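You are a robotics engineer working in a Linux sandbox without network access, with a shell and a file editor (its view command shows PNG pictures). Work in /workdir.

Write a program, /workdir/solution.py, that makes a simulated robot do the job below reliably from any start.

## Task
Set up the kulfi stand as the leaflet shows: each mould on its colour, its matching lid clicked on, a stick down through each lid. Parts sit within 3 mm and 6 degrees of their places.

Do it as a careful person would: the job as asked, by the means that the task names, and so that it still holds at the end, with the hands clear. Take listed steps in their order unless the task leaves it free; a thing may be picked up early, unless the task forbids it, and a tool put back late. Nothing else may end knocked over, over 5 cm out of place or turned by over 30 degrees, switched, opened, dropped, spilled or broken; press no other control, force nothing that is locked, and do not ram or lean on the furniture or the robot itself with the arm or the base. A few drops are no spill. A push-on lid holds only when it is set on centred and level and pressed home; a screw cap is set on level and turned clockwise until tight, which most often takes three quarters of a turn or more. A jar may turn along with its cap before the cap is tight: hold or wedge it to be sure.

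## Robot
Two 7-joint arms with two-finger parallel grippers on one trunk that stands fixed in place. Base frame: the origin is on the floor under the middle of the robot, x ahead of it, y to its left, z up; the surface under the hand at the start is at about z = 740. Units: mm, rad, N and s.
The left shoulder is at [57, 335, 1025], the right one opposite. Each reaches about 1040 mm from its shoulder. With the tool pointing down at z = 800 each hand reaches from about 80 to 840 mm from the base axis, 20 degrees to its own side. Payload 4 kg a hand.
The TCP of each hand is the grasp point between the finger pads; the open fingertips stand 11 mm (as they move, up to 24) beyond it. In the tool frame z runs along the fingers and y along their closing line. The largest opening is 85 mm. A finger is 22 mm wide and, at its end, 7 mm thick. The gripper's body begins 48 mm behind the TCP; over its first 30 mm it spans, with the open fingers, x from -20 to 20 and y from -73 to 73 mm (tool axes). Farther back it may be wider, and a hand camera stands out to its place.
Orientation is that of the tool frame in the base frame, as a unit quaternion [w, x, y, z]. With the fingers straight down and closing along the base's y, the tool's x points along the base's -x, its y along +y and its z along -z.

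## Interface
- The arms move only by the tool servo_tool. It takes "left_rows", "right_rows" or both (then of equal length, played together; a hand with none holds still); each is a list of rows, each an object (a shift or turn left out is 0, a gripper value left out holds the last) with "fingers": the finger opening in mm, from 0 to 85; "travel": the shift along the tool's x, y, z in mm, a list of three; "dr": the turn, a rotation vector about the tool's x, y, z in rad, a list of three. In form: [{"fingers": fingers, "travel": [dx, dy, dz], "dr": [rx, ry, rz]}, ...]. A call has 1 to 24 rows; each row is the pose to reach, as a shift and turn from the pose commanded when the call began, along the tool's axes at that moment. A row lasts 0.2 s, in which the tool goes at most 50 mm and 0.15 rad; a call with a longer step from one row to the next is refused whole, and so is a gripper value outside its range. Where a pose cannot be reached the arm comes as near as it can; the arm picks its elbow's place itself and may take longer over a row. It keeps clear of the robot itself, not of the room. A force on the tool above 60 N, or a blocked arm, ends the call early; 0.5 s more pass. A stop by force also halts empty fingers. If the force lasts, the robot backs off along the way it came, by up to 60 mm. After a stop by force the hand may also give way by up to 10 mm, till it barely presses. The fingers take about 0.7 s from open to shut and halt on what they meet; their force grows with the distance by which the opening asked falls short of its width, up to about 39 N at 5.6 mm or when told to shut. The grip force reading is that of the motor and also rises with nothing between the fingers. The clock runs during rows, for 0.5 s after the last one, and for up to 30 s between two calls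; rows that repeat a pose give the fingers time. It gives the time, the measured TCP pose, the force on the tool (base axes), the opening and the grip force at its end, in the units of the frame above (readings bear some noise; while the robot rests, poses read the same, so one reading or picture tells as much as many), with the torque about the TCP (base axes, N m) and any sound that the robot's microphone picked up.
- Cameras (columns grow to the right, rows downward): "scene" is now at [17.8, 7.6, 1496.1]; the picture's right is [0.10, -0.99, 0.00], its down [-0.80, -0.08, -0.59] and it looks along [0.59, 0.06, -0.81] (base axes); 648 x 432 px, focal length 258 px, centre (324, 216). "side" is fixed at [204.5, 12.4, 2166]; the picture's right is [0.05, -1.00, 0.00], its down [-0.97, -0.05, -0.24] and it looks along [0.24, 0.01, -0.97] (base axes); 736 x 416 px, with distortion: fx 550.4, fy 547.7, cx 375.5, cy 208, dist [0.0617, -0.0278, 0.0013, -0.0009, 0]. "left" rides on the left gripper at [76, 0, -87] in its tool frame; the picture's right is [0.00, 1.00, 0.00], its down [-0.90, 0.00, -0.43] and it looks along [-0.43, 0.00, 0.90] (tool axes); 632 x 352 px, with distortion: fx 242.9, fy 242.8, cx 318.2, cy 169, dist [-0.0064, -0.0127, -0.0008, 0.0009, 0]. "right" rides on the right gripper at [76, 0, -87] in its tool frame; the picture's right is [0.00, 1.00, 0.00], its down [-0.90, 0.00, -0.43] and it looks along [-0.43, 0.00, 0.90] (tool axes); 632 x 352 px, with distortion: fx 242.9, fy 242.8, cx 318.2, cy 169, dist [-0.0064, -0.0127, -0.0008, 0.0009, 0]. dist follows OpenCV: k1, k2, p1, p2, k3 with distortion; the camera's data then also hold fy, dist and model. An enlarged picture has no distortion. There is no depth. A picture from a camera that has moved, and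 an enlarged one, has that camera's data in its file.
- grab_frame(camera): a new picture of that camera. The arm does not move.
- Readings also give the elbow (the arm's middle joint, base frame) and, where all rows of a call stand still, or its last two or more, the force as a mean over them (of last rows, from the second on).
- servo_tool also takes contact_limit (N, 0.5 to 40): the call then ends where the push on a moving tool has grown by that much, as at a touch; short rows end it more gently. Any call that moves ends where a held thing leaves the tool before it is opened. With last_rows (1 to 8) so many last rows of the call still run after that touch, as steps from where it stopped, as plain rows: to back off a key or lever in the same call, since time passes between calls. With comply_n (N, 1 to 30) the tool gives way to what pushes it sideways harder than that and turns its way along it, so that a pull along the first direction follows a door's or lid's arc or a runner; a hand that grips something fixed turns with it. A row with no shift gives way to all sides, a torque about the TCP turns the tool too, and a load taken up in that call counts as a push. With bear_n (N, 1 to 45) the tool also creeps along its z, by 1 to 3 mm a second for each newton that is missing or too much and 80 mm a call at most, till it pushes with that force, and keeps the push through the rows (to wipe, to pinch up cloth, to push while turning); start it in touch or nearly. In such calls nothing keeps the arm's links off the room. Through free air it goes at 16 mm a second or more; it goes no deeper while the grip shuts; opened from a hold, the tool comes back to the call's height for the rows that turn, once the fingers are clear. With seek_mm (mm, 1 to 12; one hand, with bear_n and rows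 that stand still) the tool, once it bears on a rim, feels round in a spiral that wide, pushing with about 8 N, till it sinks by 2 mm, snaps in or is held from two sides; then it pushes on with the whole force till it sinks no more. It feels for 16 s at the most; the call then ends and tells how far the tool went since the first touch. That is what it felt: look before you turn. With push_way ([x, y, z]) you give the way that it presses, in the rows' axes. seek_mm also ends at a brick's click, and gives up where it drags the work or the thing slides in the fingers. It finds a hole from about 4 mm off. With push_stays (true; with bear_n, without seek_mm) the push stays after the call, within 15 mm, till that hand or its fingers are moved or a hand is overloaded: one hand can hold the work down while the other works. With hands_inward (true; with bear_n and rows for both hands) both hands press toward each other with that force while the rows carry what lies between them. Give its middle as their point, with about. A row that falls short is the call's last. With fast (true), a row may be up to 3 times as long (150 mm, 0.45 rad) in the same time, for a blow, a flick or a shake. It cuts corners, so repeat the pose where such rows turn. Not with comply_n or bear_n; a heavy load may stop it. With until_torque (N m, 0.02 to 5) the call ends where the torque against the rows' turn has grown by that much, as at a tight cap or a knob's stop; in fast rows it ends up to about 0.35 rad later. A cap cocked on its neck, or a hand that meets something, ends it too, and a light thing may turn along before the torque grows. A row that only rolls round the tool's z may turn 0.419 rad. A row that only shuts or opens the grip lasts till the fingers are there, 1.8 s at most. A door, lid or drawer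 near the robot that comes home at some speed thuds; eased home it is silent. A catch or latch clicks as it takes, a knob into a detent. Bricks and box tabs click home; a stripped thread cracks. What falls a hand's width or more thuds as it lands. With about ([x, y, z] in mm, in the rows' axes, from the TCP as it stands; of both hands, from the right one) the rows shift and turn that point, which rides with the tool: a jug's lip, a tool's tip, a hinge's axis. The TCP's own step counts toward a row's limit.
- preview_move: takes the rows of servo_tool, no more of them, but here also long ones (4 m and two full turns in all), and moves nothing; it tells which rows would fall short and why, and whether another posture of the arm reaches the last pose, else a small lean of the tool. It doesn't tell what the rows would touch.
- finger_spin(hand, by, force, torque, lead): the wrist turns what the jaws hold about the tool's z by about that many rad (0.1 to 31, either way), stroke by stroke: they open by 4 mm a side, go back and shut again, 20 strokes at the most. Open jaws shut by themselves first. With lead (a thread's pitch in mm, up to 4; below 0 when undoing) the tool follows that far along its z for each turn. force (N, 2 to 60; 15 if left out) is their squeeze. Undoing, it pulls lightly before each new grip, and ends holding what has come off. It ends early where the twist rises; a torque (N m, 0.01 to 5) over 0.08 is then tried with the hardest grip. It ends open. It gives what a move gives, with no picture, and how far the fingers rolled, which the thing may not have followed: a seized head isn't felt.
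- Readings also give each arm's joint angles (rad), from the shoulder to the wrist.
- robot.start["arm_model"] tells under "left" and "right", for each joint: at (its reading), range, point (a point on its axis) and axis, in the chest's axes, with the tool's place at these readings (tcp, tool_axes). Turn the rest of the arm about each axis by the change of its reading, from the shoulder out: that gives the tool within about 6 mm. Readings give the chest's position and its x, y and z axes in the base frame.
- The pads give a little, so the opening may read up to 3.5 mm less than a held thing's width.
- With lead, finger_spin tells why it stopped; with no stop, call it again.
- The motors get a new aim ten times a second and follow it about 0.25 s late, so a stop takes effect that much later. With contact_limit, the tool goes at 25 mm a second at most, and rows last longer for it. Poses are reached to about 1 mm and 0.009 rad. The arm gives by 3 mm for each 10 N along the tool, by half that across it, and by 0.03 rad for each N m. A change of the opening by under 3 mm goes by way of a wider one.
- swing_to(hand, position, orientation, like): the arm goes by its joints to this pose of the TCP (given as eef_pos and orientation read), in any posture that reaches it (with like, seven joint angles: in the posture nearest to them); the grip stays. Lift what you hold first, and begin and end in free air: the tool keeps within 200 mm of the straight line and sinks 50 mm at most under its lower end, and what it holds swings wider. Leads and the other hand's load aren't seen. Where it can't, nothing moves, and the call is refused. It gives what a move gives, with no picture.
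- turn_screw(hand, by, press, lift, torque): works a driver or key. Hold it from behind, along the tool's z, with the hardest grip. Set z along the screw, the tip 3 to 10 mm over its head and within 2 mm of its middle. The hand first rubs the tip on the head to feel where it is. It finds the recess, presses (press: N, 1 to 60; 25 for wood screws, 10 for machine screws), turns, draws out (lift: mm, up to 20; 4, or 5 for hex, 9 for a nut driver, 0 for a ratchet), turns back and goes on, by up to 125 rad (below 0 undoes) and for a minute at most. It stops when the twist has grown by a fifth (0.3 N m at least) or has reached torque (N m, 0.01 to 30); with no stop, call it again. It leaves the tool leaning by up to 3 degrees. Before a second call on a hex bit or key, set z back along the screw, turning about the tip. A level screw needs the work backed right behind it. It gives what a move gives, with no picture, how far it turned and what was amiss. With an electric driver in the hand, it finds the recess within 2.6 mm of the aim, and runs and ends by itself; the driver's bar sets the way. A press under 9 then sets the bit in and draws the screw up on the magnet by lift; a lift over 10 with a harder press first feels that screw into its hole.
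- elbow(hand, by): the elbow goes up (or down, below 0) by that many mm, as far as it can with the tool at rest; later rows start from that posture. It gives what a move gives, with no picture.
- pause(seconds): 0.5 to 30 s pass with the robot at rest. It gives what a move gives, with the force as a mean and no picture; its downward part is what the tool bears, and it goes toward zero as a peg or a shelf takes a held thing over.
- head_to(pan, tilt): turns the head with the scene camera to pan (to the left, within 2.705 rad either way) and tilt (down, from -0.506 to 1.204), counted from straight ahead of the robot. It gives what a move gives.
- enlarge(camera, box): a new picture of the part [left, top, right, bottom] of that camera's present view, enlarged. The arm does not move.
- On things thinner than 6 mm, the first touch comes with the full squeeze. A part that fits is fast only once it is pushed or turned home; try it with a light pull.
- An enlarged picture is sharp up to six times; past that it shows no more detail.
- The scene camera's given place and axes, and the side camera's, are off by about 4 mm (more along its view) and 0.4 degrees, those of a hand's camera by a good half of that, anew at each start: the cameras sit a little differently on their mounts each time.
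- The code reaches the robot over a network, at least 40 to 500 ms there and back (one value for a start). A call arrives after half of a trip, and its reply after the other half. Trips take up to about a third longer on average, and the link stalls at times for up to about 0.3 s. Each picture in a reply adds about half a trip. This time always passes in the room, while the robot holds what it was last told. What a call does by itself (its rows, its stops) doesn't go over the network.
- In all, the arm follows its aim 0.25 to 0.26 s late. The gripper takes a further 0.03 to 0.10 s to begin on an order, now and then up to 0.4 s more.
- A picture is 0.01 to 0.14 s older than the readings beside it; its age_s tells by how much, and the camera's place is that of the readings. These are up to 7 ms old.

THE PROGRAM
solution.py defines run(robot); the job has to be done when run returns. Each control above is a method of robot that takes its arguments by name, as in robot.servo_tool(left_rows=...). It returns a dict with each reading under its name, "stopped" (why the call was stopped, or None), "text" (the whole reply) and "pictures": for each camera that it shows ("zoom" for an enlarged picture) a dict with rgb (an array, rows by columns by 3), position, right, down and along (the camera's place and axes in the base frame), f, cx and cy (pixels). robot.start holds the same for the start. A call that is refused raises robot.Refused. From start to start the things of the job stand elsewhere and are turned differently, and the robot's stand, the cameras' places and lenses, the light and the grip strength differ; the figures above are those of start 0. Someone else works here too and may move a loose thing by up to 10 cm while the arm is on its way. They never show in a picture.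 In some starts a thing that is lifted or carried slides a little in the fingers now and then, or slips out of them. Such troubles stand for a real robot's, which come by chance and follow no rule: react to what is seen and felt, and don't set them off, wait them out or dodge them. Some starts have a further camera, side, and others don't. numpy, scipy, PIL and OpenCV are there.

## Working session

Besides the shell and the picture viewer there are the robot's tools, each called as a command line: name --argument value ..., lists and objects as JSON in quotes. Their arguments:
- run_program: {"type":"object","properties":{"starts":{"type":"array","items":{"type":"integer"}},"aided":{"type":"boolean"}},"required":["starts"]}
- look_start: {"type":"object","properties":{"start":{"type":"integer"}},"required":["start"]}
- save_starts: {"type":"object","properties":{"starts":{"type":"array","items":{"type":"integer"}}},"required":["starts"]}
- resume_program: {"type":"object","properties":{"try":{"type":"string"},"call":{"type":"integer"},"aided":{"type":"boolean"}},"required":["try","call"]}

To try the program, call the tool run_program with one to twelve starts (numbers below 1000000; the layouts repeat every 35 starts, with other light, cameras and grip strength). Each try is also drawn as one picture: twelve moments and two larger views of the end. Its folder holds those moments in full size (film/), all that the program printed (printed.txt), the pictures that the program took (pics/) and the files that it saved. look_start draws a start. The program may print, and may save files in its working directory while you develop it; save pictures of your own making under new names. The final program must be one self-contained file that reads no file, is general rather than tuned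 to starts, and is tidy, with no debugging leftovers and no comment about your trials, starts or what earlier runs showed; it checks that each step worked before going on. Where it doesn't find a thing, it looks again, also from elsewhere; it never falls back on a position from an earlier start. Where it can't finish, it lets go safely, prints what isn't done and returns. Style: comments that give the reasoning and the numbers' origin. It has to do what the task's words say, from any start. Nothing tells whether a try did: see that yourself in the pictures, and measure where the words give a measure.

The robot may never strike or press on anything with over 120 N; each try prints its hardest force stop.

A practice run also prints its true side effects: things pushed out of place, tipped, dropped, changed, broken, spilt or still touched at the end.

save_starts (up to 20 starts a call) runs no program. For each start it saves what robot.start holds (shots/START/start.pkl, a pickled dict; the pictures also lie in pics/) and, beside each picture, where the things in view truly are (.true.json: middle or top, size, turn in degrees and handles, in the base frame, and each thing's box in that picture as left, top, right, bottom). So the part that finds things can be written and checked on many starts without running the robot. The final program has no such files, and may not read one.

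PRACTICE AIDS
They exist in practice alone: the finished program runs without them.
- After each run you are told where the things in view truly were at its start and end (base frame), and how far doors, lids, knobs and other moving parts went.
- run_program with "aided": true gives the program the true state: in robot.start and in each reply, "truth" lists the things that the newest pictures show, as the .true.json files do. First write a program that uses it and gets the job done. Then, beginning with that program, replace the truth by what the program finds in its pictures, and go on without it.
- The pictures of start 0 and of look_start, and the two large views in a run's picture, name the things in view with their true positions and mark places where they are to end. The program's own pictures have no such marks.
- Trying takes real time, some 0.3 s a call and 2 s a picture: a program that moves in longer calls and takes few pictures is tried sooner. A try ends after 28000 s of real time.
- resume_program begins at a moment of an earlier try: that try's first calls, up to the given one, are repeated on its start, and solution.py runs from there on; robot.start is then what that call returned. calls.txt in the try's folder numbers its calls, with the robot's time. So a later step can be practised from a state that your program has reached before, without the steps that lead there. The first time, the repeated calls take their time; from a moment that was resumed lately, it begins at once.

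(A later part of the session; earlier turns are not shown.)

View /tmp/a.png

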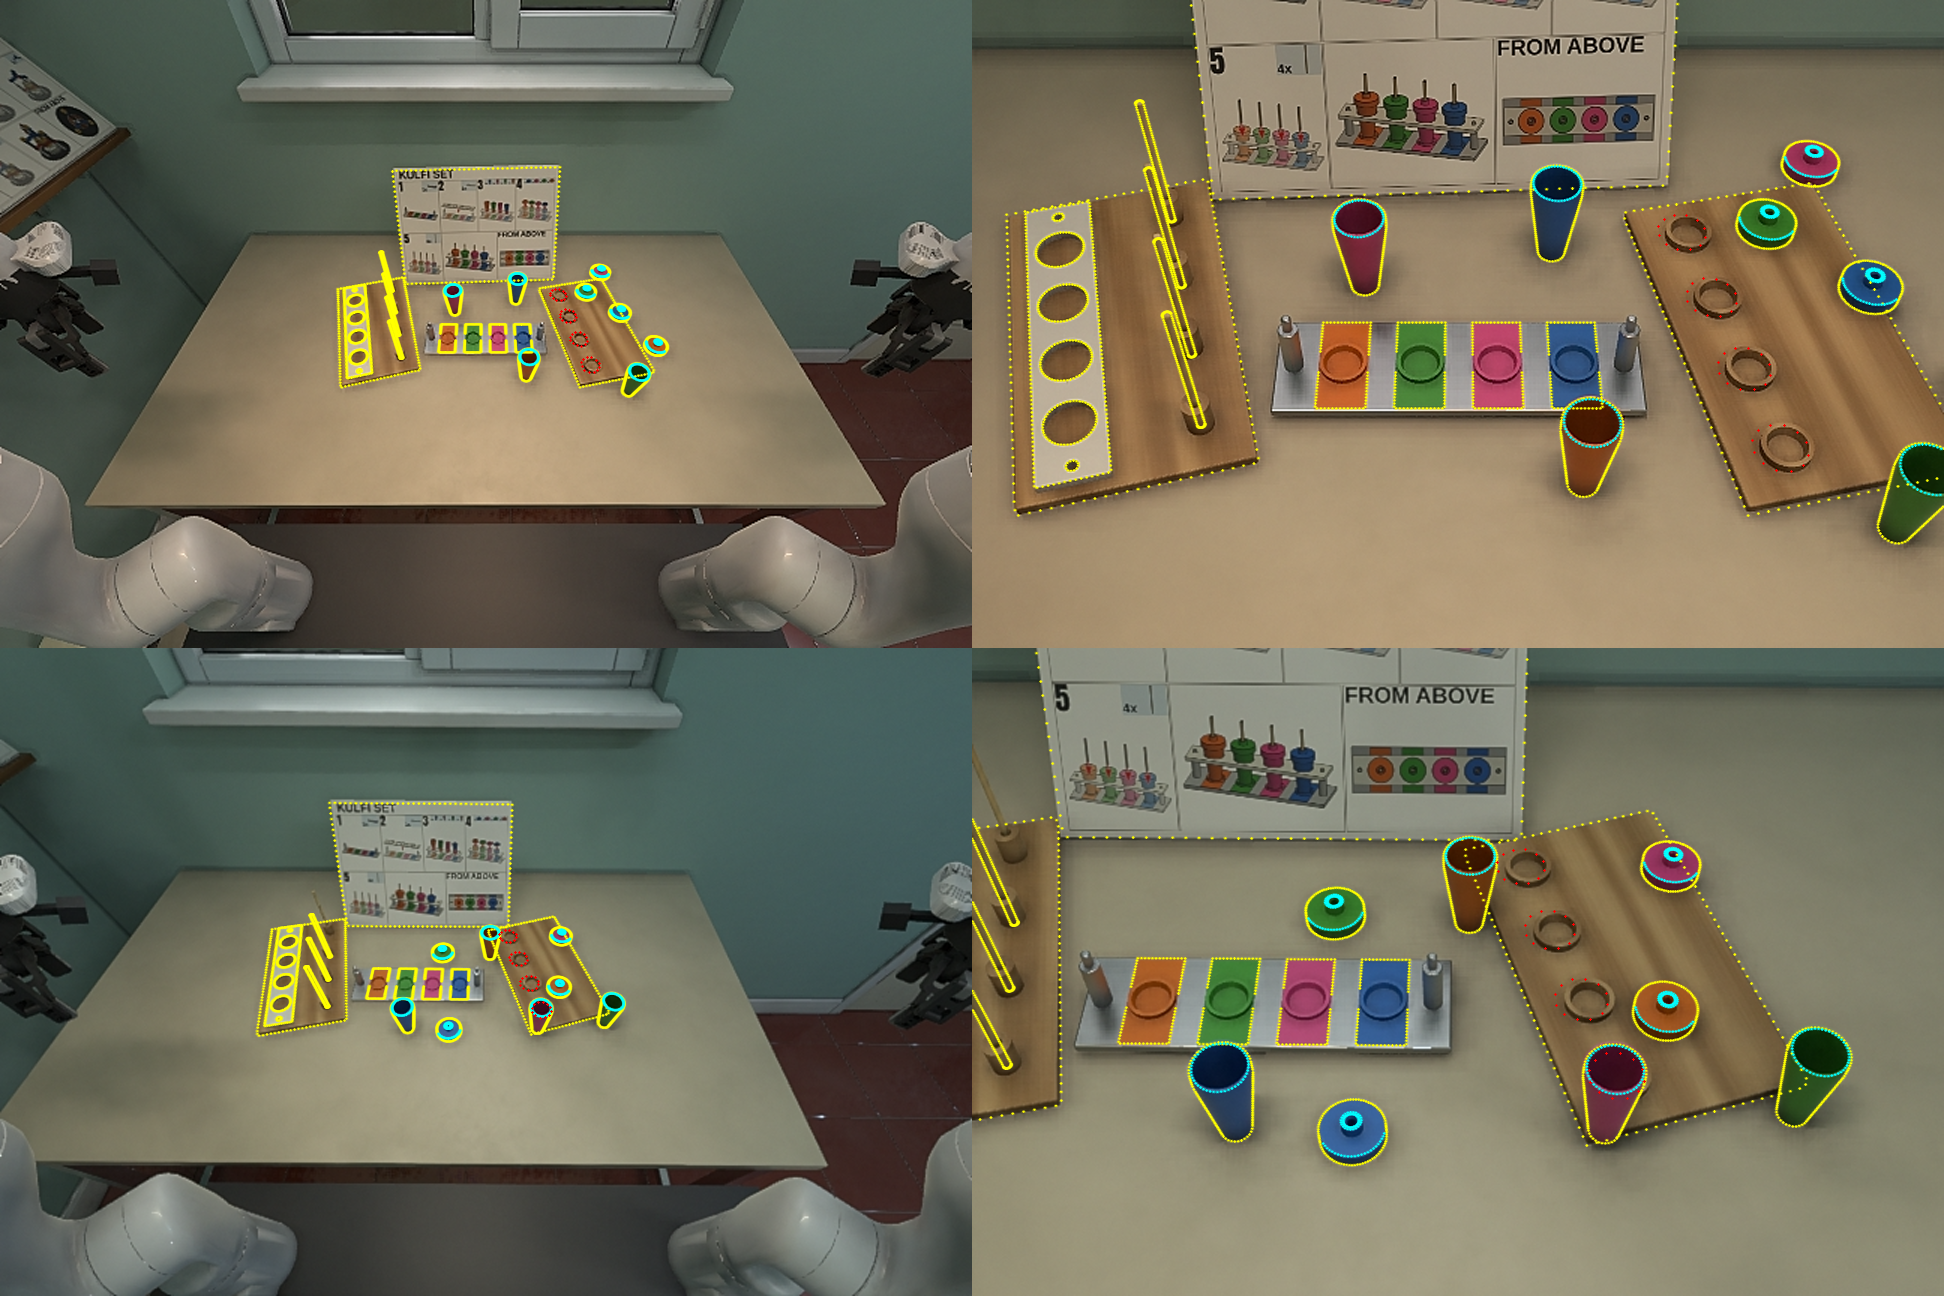

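```bash
cd /workdir/dev && ls -la && cat p1_base.py p1b_dims.py
```

```text
total 140
drwxr-xr-x 2 agent agent  4096 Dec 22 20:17 .
drwxr-xr-x 7 agent agent  4096 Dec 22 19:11 ..
-rw-r--r-- 1 agent agent  2751 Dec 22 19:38 col.py
-rw-r--r-- 1 agent agent  1618 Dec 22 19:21 fit1.py
-rw-r--r-- 1 agent agent  1518 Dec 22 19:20 g.py
-rw-r--r-- 1 agent agent  2223 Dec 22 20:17 lib.py
-rw-r--r-- 1 agent agent  2568 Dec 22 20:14 p1_base.py
-rw-r--r-- 1 agent agent  1424 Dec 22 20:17 p1b_dims.py
-rw-r--r-- 1 agent agent 23479 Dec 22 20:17 p2_vision.py
-rw-r--r-- 1 agent agent 11018 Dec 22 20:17 p3_arm.py
-rw-r--r-- 1 agent agent  9099 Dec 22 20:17 p4_scene.py
-rw-r--r-- 1 agent agent   660 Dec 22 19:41 t1.py
-rw-r--r-- 1 agent agent   969 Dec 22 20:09 t2.py
-rw-r--r-- 1 agent agent  2531 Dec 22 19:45 t3.py
-rw-r--r-- 1 agent agent  1717 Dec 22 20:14 t4.py
-rw-r--r-- 1 agent agent  1325 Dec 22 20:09 t5.py
-rw-r--r-- 1 agent agent  1479 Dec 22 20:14 t6.py
-rw-r--r-- 1 agent agent  1617 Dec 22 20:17 t7.py
-rw-r--r-- 1 agent agent  2516 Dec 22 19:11 x0.py
-rw-r--r-- 1 agent agent  3063 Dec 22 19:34 x_collect.py
-rw-r--r-- 1 agent agent   891 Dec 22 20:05 x_fine.py
-rw-r--r-- 1 agent agent  8690 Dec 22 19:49 x_phys.py
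-rw-r--r-- 1 agent agent   990 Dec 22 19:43 x_side.py
import cv2
import numpy as np
from scipy.ndimage import gaussian_filter1d, map_coordinates
from scipy.spatial import ConvexHull
from scipy.spatial.transform import Rotation

UP = np.array([0.0, 0.0, 1.0])
TAU = 2 * np.pi


class Trouble(Exception):
    """A step did not work out; the caller looks at the table afresh."""


# ---------------------------------------------------------------------------
# Poses
# ---------------------------------------------------------------------------

def unit(v):
    v = np.asarray(v, float)
    return v / np.maximum(np.linalg.norm(v, axis=-1, keepdims=True), 1e-12)


def turn(rotvec):
    return Rotation.from_rotvec(rotvec).as_matrix()


def rotvec_of(R):
    return Rotation.from_matrix(R).as_rotvec()


def swing(a, b):
    """Rotation vector of the shortest turn from direction a to direction b."""
    c = np.cross(a, b)
    s = np.linalg.norm(c)
    if s < 1e-9:
        return np.zeros(3) if np.dot(a, b) > 0 else np.pi * unit(np.cross(a, [0.6, 0.8, 0.1]))
    return c / s * np.arctan2(s, np.dot(a, b))


def angle_between(a, b):
    return float(np.arccos(np.clip(np.dot(unit(a), unit(b)), -1, 1)))


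def wrap(a):
    return (a + np.pi) % TAU - np.pi


class Pose:
    """A place p and axes R (columns); a * b chains them, a(points) maps points."""

    def __init__(self, p=(0, 0, 0), R=None):
        self.p = np.array(p, float)
        self.R = np.eye(3) if R is None else np.array(R, float)

    def __mul__(self, other):
        return Pose(self(other.p), self.R @ other.R)

    def __call__(self, points):
        return np.asarray(points, float) @ self.R.T + self.p

    def inverse(self):
        return Pose(-self.R.T @ self.p, self.R.T)

    def shifted(self, by):
        return Pose(self.p + by, self.R)

    def raised(self, by):
        return self.shifted(by * UP)

    @property
    def axis(self):
        return self.R[:, 2]

    @property
    def yaw(self):
        return float(np.arctan2(self.R[1, 0], self.R[0, 0]))

    @property
    def tilt(self):
        return angle_between(self.axis, UP)


def level(p, yaw=0.0):
    return Pose(p, turn(yaw * UP))


def along(p, axis):
    """Pose of a round thing with its foot at p and this axis."""
    return Pose(p, turn(swing(UP, unit(axis))))


def pointing_down(heading):
    """Tool axes with the fingers down and the hand camera looking along heading."""
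    return turn(heading * UP) @ np.diag([-1.0, 1.0, -1.0])


def lean_and_heading(R):
    lean = swing(-UP, R[:, 2])
    x = turn(-lean) @ R[:, 0]
    return lean, np.arctan2(-x[1], -x[0])
# ---------------------------------------------------------------------------
# The set's dimensions (mm), measured in calibrated close-ups. Lengths and
# widths of plates (_L, _W) are halves, counted from the middle.
# ---------------------------------------------------------------------------

TABLE = 740.0
TABLE_X, TABLE_Y = (230.0, 1030.0), (-720.0, 720.0)   # where things are looked for
COLOURS = ("orange", "green", "pink", "blue")   # in their order along the stand
SEATS = (-93.0, -31.0, 31.0, 93.0)
STAND_L, STAND_W, STAND_T = 148.0, 45.0, 10.7
STRIPE_L, STRIPE_W = 43.0, 19.75
RING_R, RING_H = 19.0, 4.0
POST_X, POST_R, POST_H, PIN_R, PIN_TOP = 133.0, 8.0, 46.3, 3.5, 60.3
HOLDER_L, HOLDER_W, HOLDER_T = 146.0, 28.0, 4.0
HOLE_R, PIN_HOLE_R = 20.35, 4.6
MOULD_H, MOULD_R, MOULD_FOOT_R, MOULD_MOUTH_R, MOULD_CONE_H = 85.0, 21.4, 11.85, 19.65, 74.2
LID_R, LID_H, COLLAR_R, COLLAR_MOUTH_R, COLLAR_TOP = 25.13, 12.0, 7.5, 5.75, 21.0
LID_SEAT = 76.5      # of a clicked lid's lower rim above the mould's foot
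STICK_R, STICK_LENGTH = 3.0, 135.0
STICK_SEAT = 2.0     # of a stick's tip above the mould's foot
BOARD_W, BOARD_L, BOARD_T = 90.0, 155.0, 10.0
BOARD_ROW = (-114.0, -38.0, 38.0, 114.0)   # sockets for sticks on one board, rings on the other
SOCKET_X, SOCKET_R, SOCKET_H = 51.5, 11.0, 28.0
BOARD_RING_X, BOARD_RING_R, BOARD_RING_H = -52.0, 21.0, 8.0
LEAFLET_W, LEAFLET_H, LEAFLET_BACK = 210.0, 265.0, 130.0
```

```bash
cd /workdir/dev && cat p2_vision.py
```

```text
# ---------------------------------------------------------------------------
# Pictures
# ---------------------------------------------------------------------------

def ramp(x, low, high):
    return np.clip((x - low) / (high - low), 0, 1)


def chroma(rgb):
    """log(R/G) and log(G/B): the same in light and shade; a colour cast only shifts them."""
    log = np.log(np.asarray(rgb, np.float32) + 4)
    return log[..., 0] - log[..., 1], log[..., 1] - log[..., 2]


# How much a pixel looks like each material, from its chroma less that of the table.
# Typical values: orange (0.6, 0.9), pink (0.9, -0.6), green (-0.8, 0.8), blue (-0.8, -0.7),
# wood (0.14, 0.23), bamboo (0.03, 0.3), white (-0.1, -0.09); gloss pales them toward (0, 0).
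MATERIALS = {
    "orange": lambda a, b: ramp(a - 0.1 * b, 0.18, 0.3) * ramp(b, -0.02, 0.08),
    "pink": lambda a, b: ramp(a - b, 0.2, 0.45) * ramp(-b, 0.0, 0.1) * ramp(a, 0.0, 0.12),
    "green": lambda a, b: ramp(b - a, 0.25, 0.5) * ramp(-a, 0.06, 0.18) * ramp(b, 0.0, 0.1),
    "blue": lambda a, b: ramp(-a - b, 0.2, 0.38) * ramp(-b, 0.14, 0.26) * ramp(-a, -0.06, 0.04),
    "wood": lambda a, b: ramp(a + b, 0.14, 0.26) * ramp(a, 0.03, 0.08) * ramp(-a, -0.34, -0.26) * ramp(b, 0.05, 0.12),
    "bamboo": lambda a, b: ramp(b - 1.7 * a, 0.02, 0.09) * ramp(b, 0.06, 0.14) * ramp(a, -0.16, -0.08),
    "white": lambda a, b: ramp(-a - b, 0.06, 0.14) * ramp(a, -0.27, -0.2) * ramp(b, -0.28, -0.2) * ramp(-b, -0.02, 0.04),
}


class Camera:
    """What has been learnt about a camera: its mounting error and its colour cast."""

    def __init__(self):
        self.error = np.zeros(6)   # shift (mm) and turn (rad) in the camera's own axes
        self.table = None          # chroma of the table top


class View:
    """A picture with its camera's place. Pixel k spans k to k + 1."""

    def __init__(self, picture, camera):
        self.camera = camera
        self.rgb = np.asarray(picture["rgb"], np.float32)
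        self.size = np.array(self.rgb.shape[1::-1], float)
        u, _, v = np.linalg.svd(np.array([picture["right"], picture["down"], picture["along"]], float).T)
        self.given = Pose(picture["position"], u @ v)
        self.f = np.array([picture["f"], picture.get("fy", picture["f"])], float)
        self.centre = np.array([picture["cx"], picture["cy"]], float)
        self.dist = picture.get("dist")
        self.hidden = np.zeros(self.rgb.shape[:2], np.uint8)   # pixels that tell nothing
        self.screens = []
        self._maps = {}

    def place(self, error=None):
        error = self.camera.error if error is None else error
        return self.given * Pose(error[:3], turn(error[3:]))

    @property
    def eye(self):
        return self.place().p

    def project(self, points, error=None):
        place = self.place(error)
        v = (np.asarray(points, float) - place.p) @ place.R
        xy = v[..., :2] / np.maximum(v[..., 2:], 5.0)
        if self.dist is not None:
            k1, k2, p1, p2, k3 = self.dist
            x, y = np.clip(xy[..., 0], -2, 2), np.clip(xy[..., 1], -2, 2)
            r2 = np.minimum(x * x + y * y, 2.5)
            radial = r2 * (k1 + r2 * (k2 + r2 * k3))
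            xy = xy + np.stack([x * radial + 2 * p1 * x * y + p2 * (r2 + 2 * x * x),
                                y * radial + 2 * p2 * x * y + p1 * (r2 + 2 * y * y)], -1)
        return xy * self.f + self.centre

    def scale(self, points):
        """Pixels a millimetre at these points."""
        place = self.place()
        return self.f[0] / np.maximum((np.asarray(points) - place.p) @ place.axis, 5.0)

    def shade(self, material):
        if material not in self._maps:
            smooth = cv2.GaussianBlur(self.rgb, (0, 0), 0.8)
            a, b = chroma(smooth)
            a, b = a - self.camera.table[0], b - self.camera.table[1]
            like = MATERIALS[material.split()[-1]](a, b)
            if material.startswith("deep"):   # tells paint from steel that mirrors it
                like = like * ramp(np.hypot(a, b), 0.3, 0.5)
            # The chroma of near-black pixels (the gripper) is noise.
            floor = (45, 60) if material == "white" else (35, 50) if material in ("wood", "bamboo") else (14, 24)
            self._maps[material] = like * ramp(smooth.max(-1), *floor)
        return self._maps[material]

    def read(self, image, uv, outside):
        """Nearest-pixel values; `outside` stands for what is hidden or out of the picture."""
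        ij = np.floor(np.clip(uv, -1, self.size)).astype(int)
        inside = ((ij >= 0) & (ij < self.size)).all(-1)
        ij = np.clip(ij, 0, self.size.astype(int) - 1)
        i, j = ij[..., 1], ij[..., 0]
        return np.where(inside & (self.hidden[i, j] == 0), image[i, j], outside)

    def sees(self, points):
        """Whether points are in the picture, and behind neither the hand nor one of the screens."""
        seen = self.read(np.ones_like(self.hidden), self.project(points), 0) > 0
        eye = self.eye
        for planes in self.screens:
            # The stretch of each ray that lies within all the planes of a convex body.
            start, rate = planes[:, :3] @ eye + planes[:, 3], (points - eye) @ planes[:, :3].T
            crossing = -start / np.where(abs(rate) < 1e-9, 1e-9, rate)
            enters = np.where(rate < 0, crossing, 0).max(1)
            leaves = np.where(rate < 0, 1, np.minimum(crossing, 1)).min(1)
            seen &= enters >= leaves
        return seen

    def screen(self, bodies, target, grow):
        """Notes which convex bodies, grown by so many mm, may hide points near the target."""
        def bounds(points):
            uv = self.project(points)
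            pad = (grow + 12) * self.scale(points).max()
            return uv.min(0) - pad, uv.max(0) + pad

        low, high = bounds(target)
        self.screens = [ConvexHull(body).equations - [0, 0, 0, grow] for body in bodies
                        if (bounds(body)[0] < high).all() and (bounds(body)[1] > low).all()]

    def paint(self, image, points, value, grow=0.0):
        """Fills the outline of a convex body, grown by so many mm."""
        hull = cv2.convexHull(np.clip(self.project(points) - 0.5, -4000, 4000).round().astype(np.int32))
        cv2.fillConvexPoly(image, hull, value)
        if grow:
            width = int(min(200, 2 * grow * self.scale(np.mean(points, 0)))) + 1
            cv2.polylines(image, [hull], True, value, width)


# ---------------------------------------------------------------------------
# Shapes: what outline a thing makes in a picture
# ---------------------------------------------------------------------------

def circle(radius, z, x=0.0, n=48, phase=0.0):
    t = (np.arange(n) + phase) * TAU / n
    return np.stack([x + radius * np.cos(t), radius * np.sin(t), np.full(n, float(z))], 1)


def lathe(*profile, n=48, at=(0, 0, 0)):
    """A round body from (height, radius) pairs."""
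    return np.concatenate([circle(radius, z, n=n) for z, radius in profile]) + at


def box(x, y, z):
    return np.array([[i, j, k] for i in x for j in y for k in z], float)


def rectangle(x, y, z):
    return np.array([[x[0], y[0], z], [x[1], y[0], z], [x[1], y[1], z], [x[0], y[1], z]], float)


def walk(corners, spacing):
    """Evenly spaced points round a closed polygon, with its direction at each."""
    sides = np.roll(corners, -1, 0) - corners
    lengths = np.linalg.norm(sides, axis=1)
    ends = np.cumsum(lengths)
    n = max(12, int(ends[-1] / spacing))
    s = (np.arange(n) + 0.5) * ends[-1] / n
    k = np.searchsorted(ends, s)
    return corners[k] + sides[k] * (1 - (ends[k] - s) / lengths[k])[:, None], unit(sides[k])


def flatten(points, eye, toward):
    """Central projection from the eye onto a plane across the line of sight."""
    v = (points - eye) @ turn(swing(UP, unit(toward - eye)))
    return (1000 * v[:, :2] / np.maximum(v[:, 2:], 1.0)).astype(np.float32)


def rim(corners, eye, spacing, middle=None):
    """Points on a closed line, and for each the way across the line of sight that leads outward."""
    points, tangents = walk(corners, spacing)
    middle = corners.mean(0) if middle is None else middle
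    out = unit(np.cross(tangents, points - eye))
    return points, out * np.sign(((points - middle) * out).sum(1))[:, None]


def silhouette(body, eye, spacing):
    order = cv2.convexHull(flatten(body, eye, body.mean(0)), returnPoints=False)[:, 0]
    return rim(body[order], eye, spacing, body.mean(0))


def covered(points, body, eye):
    """Which points lie, as seen from the eye, within the outline of a convex body."""
    middle = body.mean(0)
    hull = cv2.convexHull(flatten(body, eye, middle))
    return np.array([cv2.pointPolygonTest(hull, (float(u), float(v)), False) > 0
                     for u, v in flatten(points, eye, middle)], bool)


OUTLINE, CREASE, MOUTH = range(3)


class Edge:
    """Points of a thing (own frame) that show as an edge, with the way out of the material.

    A crease lies within the material and is told by shading alone. So is a mouth,
    which is known to be darker inside than its rim."""

    def __init__(self, material, points, out, keep=slice(None), kind=OUTLINE):
        self.material, self.points, self.out, self.kind = material, points[keep], out[keep], kind


def mouth(material, radius, z, eye, spacing):
    points, out = rim(circle(radius, z), eye, spacing)
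    return Edge(material, points, -out, kind=MOUTH)


class Shape:
    """body: its outline; blocks: rough convex parts that take up room; core: points within the
    material; middle: what it turns about in a fit; slack: how far that may lie from the material."""
    spacing, slack = 2.5, 2.0

    def edges(self, eye):
        return [Edge(self.material, *silhouette(self.body, eye, self.spacing))]

    def cores(self):
        return [(self.material, self.core)]


class Mould(Shape):
    """Origin in the middle of its foot, as with lids and sticks."""
    middle = MOULD_H / 2 * UP
    body = lathe((0, MOULD_FOOT_R), (MOULD_CONE_H, MOULD_R), (MOULD_H - 1, MOULD_R), (MOULD_H, MOULD_R - 0.6))
    blocks = [lathe((0, MOULD_FOOT_R), (MOULD_CONE_H, MOULD_R), (MOULD_H, MOULD_R), n=16)]
    core = lathe((6, 9), (22, 10), (38, 12), (54, 13), (68, 14), (82, 15), n=8)

    def __init__(self, colour):
        self.material = colour

    def edges(self, eye):
        edges = super().edges(eye)
        if eye[2] > MOULD_H:
            edges.append(mouth(self.material, MOULD_MOUTH_R, MOULD_H, eye, 2.5))
        return edges


class Lid(Shape):
    spacing, middle = 2.0, LID_H / 2 * UP
    body = lathe((0, LID_R), (LID_H - 0.8, LID_R), (LID_H, LID_R - 0.8))
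    blocks = [lathe((0, LID_R), (LID_H, LID_R), n=16), lathe((LID_H, COLLAR_R + 1), (COLLAR_TOP, COLLAR_R), n=12)]
    core = np.r_[circle(21, LID_H / 2, n=16), circle(12, LID_H / 2, n=10)]

    def __init__(self, colour):
        self.material = colour

    def edges(self, eye):
        points, out = silhouette(self.body, eye, self.spacing)
        edges = [Edge(self.material, points, out, ~covered(points, self.blocks[1], eye))]
        if eye[2] > COLLAR_TOP:
            edges.append(mouth(self.material, COLLAR_MOUTH_R, COLLAR_TOP, eye, 1.0))
            edges.append(Edge(self.material, *rim(circle(COLLAR_R, COLLAR_TOP), eye, 2.0), kind=CREASE))
            points, out = rim(circle(LID_R - 0.4, LID_H - 0.2), eye, 2.5)
            edges.append(Edge(self.material, points, out, unit(points[:, :2]) @ unit(eye)[:2] > 0.2, CREASE))
        return edges


class Stick(Shape):
    material, middle = "bamboo", STICK_LENGTH / 2 * UP
    body = lathe((0, STICK_R), (STICK_LENGTH, STICK_R), n=24)
    blocks = [lathe((0, STICK_R), (STICK_LENGTH, STICK_R), n=8)]
    core = np.linspace(2, STICK_LENGTH - 2, 40)[:, None] * UP

    def edges(self, eye):
        # Only its ends tell where it is along its length, so they get more points than its sides.
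        points, out = silhouette(self.body, eye, 0.5)
        at_end = abs(points[:, 2] - STICK_LENGTH / 2) > STICK_LENGTH / 2 - 0.01
        return [Edge(self.material, points, out, at_end | (np.arange(len(points)) % 5 == 0))]


class Holder(Shape):
    """Origin in the middle of the plate, x along it. Both faces are alike."""
    material, spacing, middle = "white", 4.0, np.zeros(3)
    body = box((-HOLDER_L, HOLDER_L), (-HOLDER_W, HOLDER_W), (-HOLDER_T, HOLDER_T))
    blocks = [body]
    core = np.r_[box((0, -62, 62, -120, 120), (0, -12, 12), (0,)), box(np.arange(-140, 141, 28), (-24, 24), (0,))]

    def edges(self, eye):
        # Its narrow sides face the table and take on its colour, so the upper face counts for more.
        near = HOLDER_T * np.sign(eye[2])
        face = rectangle((-HOLDER_L, HOLDER_L), (-HOLDER_W, HOLDER_W), near)
        edges = [Edge("white", *rim(face, eye, self.spacing))]
        for x, radius in [(x, HOLE_R) for x in SEATS] + [(x, PIN_HOLE_R) for x in (-POST_X, POST_X)]:
            points, out = rim(circle(radius, near, x), eye, 2.5)
            edges.append(Edge("white", points, -out))
        return edges


class Stand(Shape):
    """Origin in the middle of the plate's top, x from orange to blue. It is known by its stripes."""
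    middle, slack = np.zeros(3), 90.0
    body = box((-STAND_L, STAND_L), (-STAND_W, STAND_W), (-STAND_T, 0))
    blocks = [body] + [lathe((0, radius), (top, radius), n=8, at=(x, 0, 0))
                       for x in (-POST_X, POST_X) for radius, top in ((POST_R, POST_H), (PIN_R, PIN_TOP))]

    def edges(self, eye):
        edges = []
        for colour, x in zip(COLOURS, SEATS):
            points, out = rim(rectangle((x - STRIPE_W, x + STRIPE_W), (-STRIPE_L, STRIPE_L), 0), eye, 3.0)
            # The ring on each stripe reaches its sides and spoils the edge there.
            ring = lathe((0, RING_R + 2), (RING_H, RING_R + 2), n=16, at=(x, 0, 0))
            edges.append(Edge("deep " + colour, points, out, ~covered(points, ring, eye)))
        return edges

    def cores(self):
        return [("deep " + colour, box((x, x - 13, x + 13), (0, -39, 39, -25, 25), (0,)))
                for colour, x in zip(COLOURS, SEATS)]


class Board(Shape):
    """Origin in the middle of its top, y along it, with a row of sockets or rings at x."""
    material, spacing, middle = "wood", 8.0, np.zeros(3)
    body = box((-BOARD_W, BOARD_W), (-BOARD_L, BOARD_L), (-BOARD_T, 0))
    core = box((0, -80, 80, -20, 20, -50, 50), (0, -145, 145, -100, 100, -50, 50), (0,))

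    def __init__(self, x, radius, height):
        self.blocks = [self.body] + [lathe((0, radius), (height, radius), n=12, at=(x, y, 0)) for y in BOARD_ROW]


class Leaflet(Shape):
    """Origin in the middle of its foot, x toward its back."""
    material, spacing, middle, slack = "white", 12.0, np.zeros(3), 15.0
    body = np.r_[box((0, 3), (-LEAFLET_W, LEAFLET_W), (0,)),
                 box((LEAFLET_BACK, LEAFLET_BACK + 3), (-LEAFLET_W, LEAFLET_W), (LEAFLET_H,))]
    blocks = [box((LEAFLET_BACK * t, 200), (-LEAFLET_W, LEAFLET_W), (0, LEAFLET_H * (t + 0.125)))
              for t in np.arange(8) / 8]
    core = np.array([[LEAFLET_BACK * t, y, LEAFLET_H * t] for t in (0.08, 0.3, 0.5, 0.7, 0.95)
                     for y in np.linspace(-200, 200, 11)])


# ---------------------------------------------------------------------------
# Finding shapes in pictures
# ---------------------------------------------------------------------------

def hunt(shape, view, shades, rests, grid):
    """Tries each way of resting at each place on the table, `grid` mm apart.

    A place scores by its material within the outline, less that just outside it.
    Gives (score, pose) of the best place in each part of the table, for each way."""
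    x, y = np.meshgrid(np.arange(*TABLE_X, grid), np.arange(*TABLE_Y, grid))
    places = np.stack([x.ravel(), y.ravel(), 0 * x.ravel()], 1)
    groups, worth = [], {}
    for rest in rests:
        # Only places with some of the material near the thing's middle are worth a score.
        height = round(float(rest(shape.middle)[2]))
        if height not in worth:
            within = places[view.sees(places + height * UP)]
            reach = int(2 * shape.slack * view.scale(within + height * UP).mean()) + 1 if len(within) else 1
            near = np.min([cv2.dilate(shade, np.ones((reach, reach), np.uint8)) for shade in shades.values()], 0)
            worth[height] = within[view.read(near, view.project(within + height * UP), 0) > 0.5]
        spots = worth[height] - rest(shape.middle) * [1, 1, 0]
        score = np.mean([view.read(shades[material], view.project(spots[:, None] + rest(core)), 0.3).mean(1)
                         for material, core in shape.cores()], 0)
        tiles = (spots[:, 0] // 160) * 100 + spots[:, 1] // 160
        for tile in np.unique(tiles[score > 0.45]):
            best = np.flatnonzero(tiles == tile)
            best = best[np.argsort(-score[best])[:60]]
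            groups.append((score[best], spots[best], rest))
    found = []
    for score, spots, rest in sorted(groups, key=lambda group: -group[0][0])[:40]:
        outline = [e for e in shape.edges(rest.shifted(spots[0]).inverse()(view.eye))
                   if e.kind == OUTLINE and len(e.points)]
        total = sum(len(e.points) for e in outline)
        for e in outline:
            around = rest((e.points + (2 + 0.5 * grid) * e.out)[::max(1, total // 60)])
            spill = view.read(shades[e.material], view.project(spots[:, None] + around), 0.2)
            score = score - spill.mean(1) * len(e.points) / total
        found.append((float(score.max()), rest.shifted(spots[score.argmax()])))
    return found


def match_edges(shape, pose, view, reach, creases):
    """Looks across each edge, up to `reach` mm either way, for the step in the picture.

    Gives the visible points, their normals in the picture, where the step is, and which had one."""
    edges = [e for e in shape.edges(pose.inverse()(view.eye)) if len(e.points) and (creases or e.kind == OUTLINE)]
    matches = []
    for material, kind in sorted({(e.material, e.kind) for e in edges}):
        group = [e for e in edges if (e.material, e.kind) == (material, kind)]
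        points, out = np.concatenate([e.points for e in group]), np.concatenate([e.out for e in group])
        seen = view.sees(pose(points))
        if not seen.any():
            continue
        points, out = points[seen], out[seen]
        uv = view.project(pose(points))
        ahead = view.project(pose(points + 0.2 * np.cross(out, unit(points - pose.inverse()(view.eye))))) - uv
        normal = unit(ahead[:, ::-1] * [1, -1])
        normal *= np.sign(((view.project(pose(points + 0.2 * out)) - uv) * normal).sum(1))[:, None]
        limit = np.clip(reach * view.scale(pose(points)), 1.5, 90)
        steps = np.arange(-np.ceil(limit.max()) - 4, np.ceil(limit.max()) + 4.1, 0.5)
        lines = uv[:, None] + steps[:, None] * normal[:, None]
        at = [lines[..., 1] - 0.5, lines[..., 0] - 0.5]
        colour = np.stack([map_coordinates(view.rgb[..., c], at, order=1, mode="nearest") for c in range(3)], -1)
        contrast = (2 * np.linalg.norm(gaussian_filter1d(colour, 1.8, axis=1, order=1), axis=-1)
                    / (gaussian_filter1d(colour.mean(-1), 4, axis=1) + 25))
        like = map_coordinates(view.shade(material), at, order=1, mode="nearest")
        inner, outer = np.roll(like, 5, 1), np.roll(like, -5, 1)   # 2.5 pixels to either side
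        weight = inner * (1 - 0.75 * outer) if kind == OUTLINE else np.maximum(inner, outer)
        if kind == MOUTH:
            weight = weight * (gaussian_filter1d(colour.mean(-1), 1.8, axis=1, order=1) < 0)
        peak = (contrast >= np.roll(contrast, 1, 1)) & (contrast >= np.roll(contrast, -1, 1))
        score = (np.sqrt(contrast) * weight * peak * (abs(steps) <= limit[:, None])
                 * view.read(np.ones_like(view.hidden), lines, 0) * (1 - 0.3 * (steps / limit[:, None]) ** 2))
        row, k = np.arange(len(points)), np.clip(score.argmax(1), 1, len(steps) - 2)
        a, b, c = (contrast[row, k + d] for d in (-1, 0, 1))
        offset = steps[k] + 0.25 * np.clip((a - c) / np.minimum(a - 2 * b + c, -1e-9), -1, 1)
        good = (score[row, k] > 0.035) & (b > 0.012)
        matches.append((points, normal, uv + offset[:, None] * normal, good, np.full(len(points), kind)))
    return [np.concatenate(column) for column in zip(*matches)] if matches else None


class Fit:
    """pose, and how far the pictures bear it out: the share of its visible edges that was
    found (support), the share of its core in the right material (fill), the points seen."""

    def __init__(self, pose, support=0.0, fill=0.0, seen=0):
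        self.pose, self.support, self.fill, self.seen = pose, support, fill, seen

    def good(self, support=0.55, fill=0.6):
        return self.support >= support and self.fill >= fill and self.seen >= 20


FREE = (30, 30, 30, 0.5, 0.5, 0.5)
FLAT = (30, 30, 0.02, 1e-4, 1e-4, 0.5)   # lying level at a known height


def fit(shape, guess, views, reaches, slack=FREE, axes=np.eye(3), calibrate=None):
    """Moves the shape until its edges lie on those of the pictures, with ever shorter reaches.

    slack: how far it may be off the guess (mm, rad) along and about `axes`.
    calibrate: (camera, slack) if that camera's mounting error is to be fitted too."""
    middle = guess(shape.middle)
    sigma = np.r_[slack, calibrate[1] if calibrate else []]
    error0 = calibrate[0].error.copy() if calibrate else None
    x = np.zeros(len(sigma))

    def pose_at(x):
        spin = turn(axes @ x[3:6])
        return Pose(middle + axes @ x[:3] + spin @ (guess.p - middle), spin @ guess.R)

    def misfit(x, matches):
        pose = pose_at(x)
        errors = [error0 + x[6:] if calibrate and view.camera is calibrate[0] else None for view, _ in matches]
        return np.concatenate([((view.project(pose(m[0]), error) - m[2]) * m[1]).sum(1)
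                               for (view, m), error in zip(matches, errors)])

    for reach in reaches:
        pose = pose_at(x)
        matches = [(view, match_edges(shape, pose, view, reach, reach <= 1.6)) for view in views]
        matches = [(view, m) for view, m in matches if m]
        if not matches:
            return Fit(guess)
        good = np.concatenate([m[3] for _, m in matches])
        scale = np.concatenate([view.scale(pose(m[0])) for view, m in matches])
        noise = np.maximum(0.25 * reach * scale, 0.5)   # pixels
        # Neighbouring points err together, so all of them count like some forty.
        share = min(1.0, 40 * len(matches) / max(1, good.sum()))
        for _ in range(5):
            r = misfit(x, matches)
            nudge = np.tile([1e-2] * 3 + [1e-4] * 3, len(x) // 6)
            J = np.stack([(misfit(x + d, matches) - r) / d.sum() for d in np.diag(nudge)], 1)
            w = share * good / noise ** 2 / (1 + (r / noise) ** 2) ** 1.5
            x = x - np.linalg.solve(J.T @ (J * w[:, None]) + np.diag(sigma ** -2.0), J.T @ (w * r) + x / sigma ** 2)
        if calibrate:
            calibrate[0].error = error0 + x[6:]
    pose = pose_at(x)
    close = good & (abs(misfit(x, matches)) < np.maximum(0.4 * scale, 1.1))
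    filled = np.concatenate([view.read(view.shade(material), view.project(pose(core)), 0)[view.sees(pose(core))]
                             for view in views for material, core in shape.cores()])
    return Fit(pose, close.mean(), filled.mean() if len(filled) else 0.0, len(close))
```

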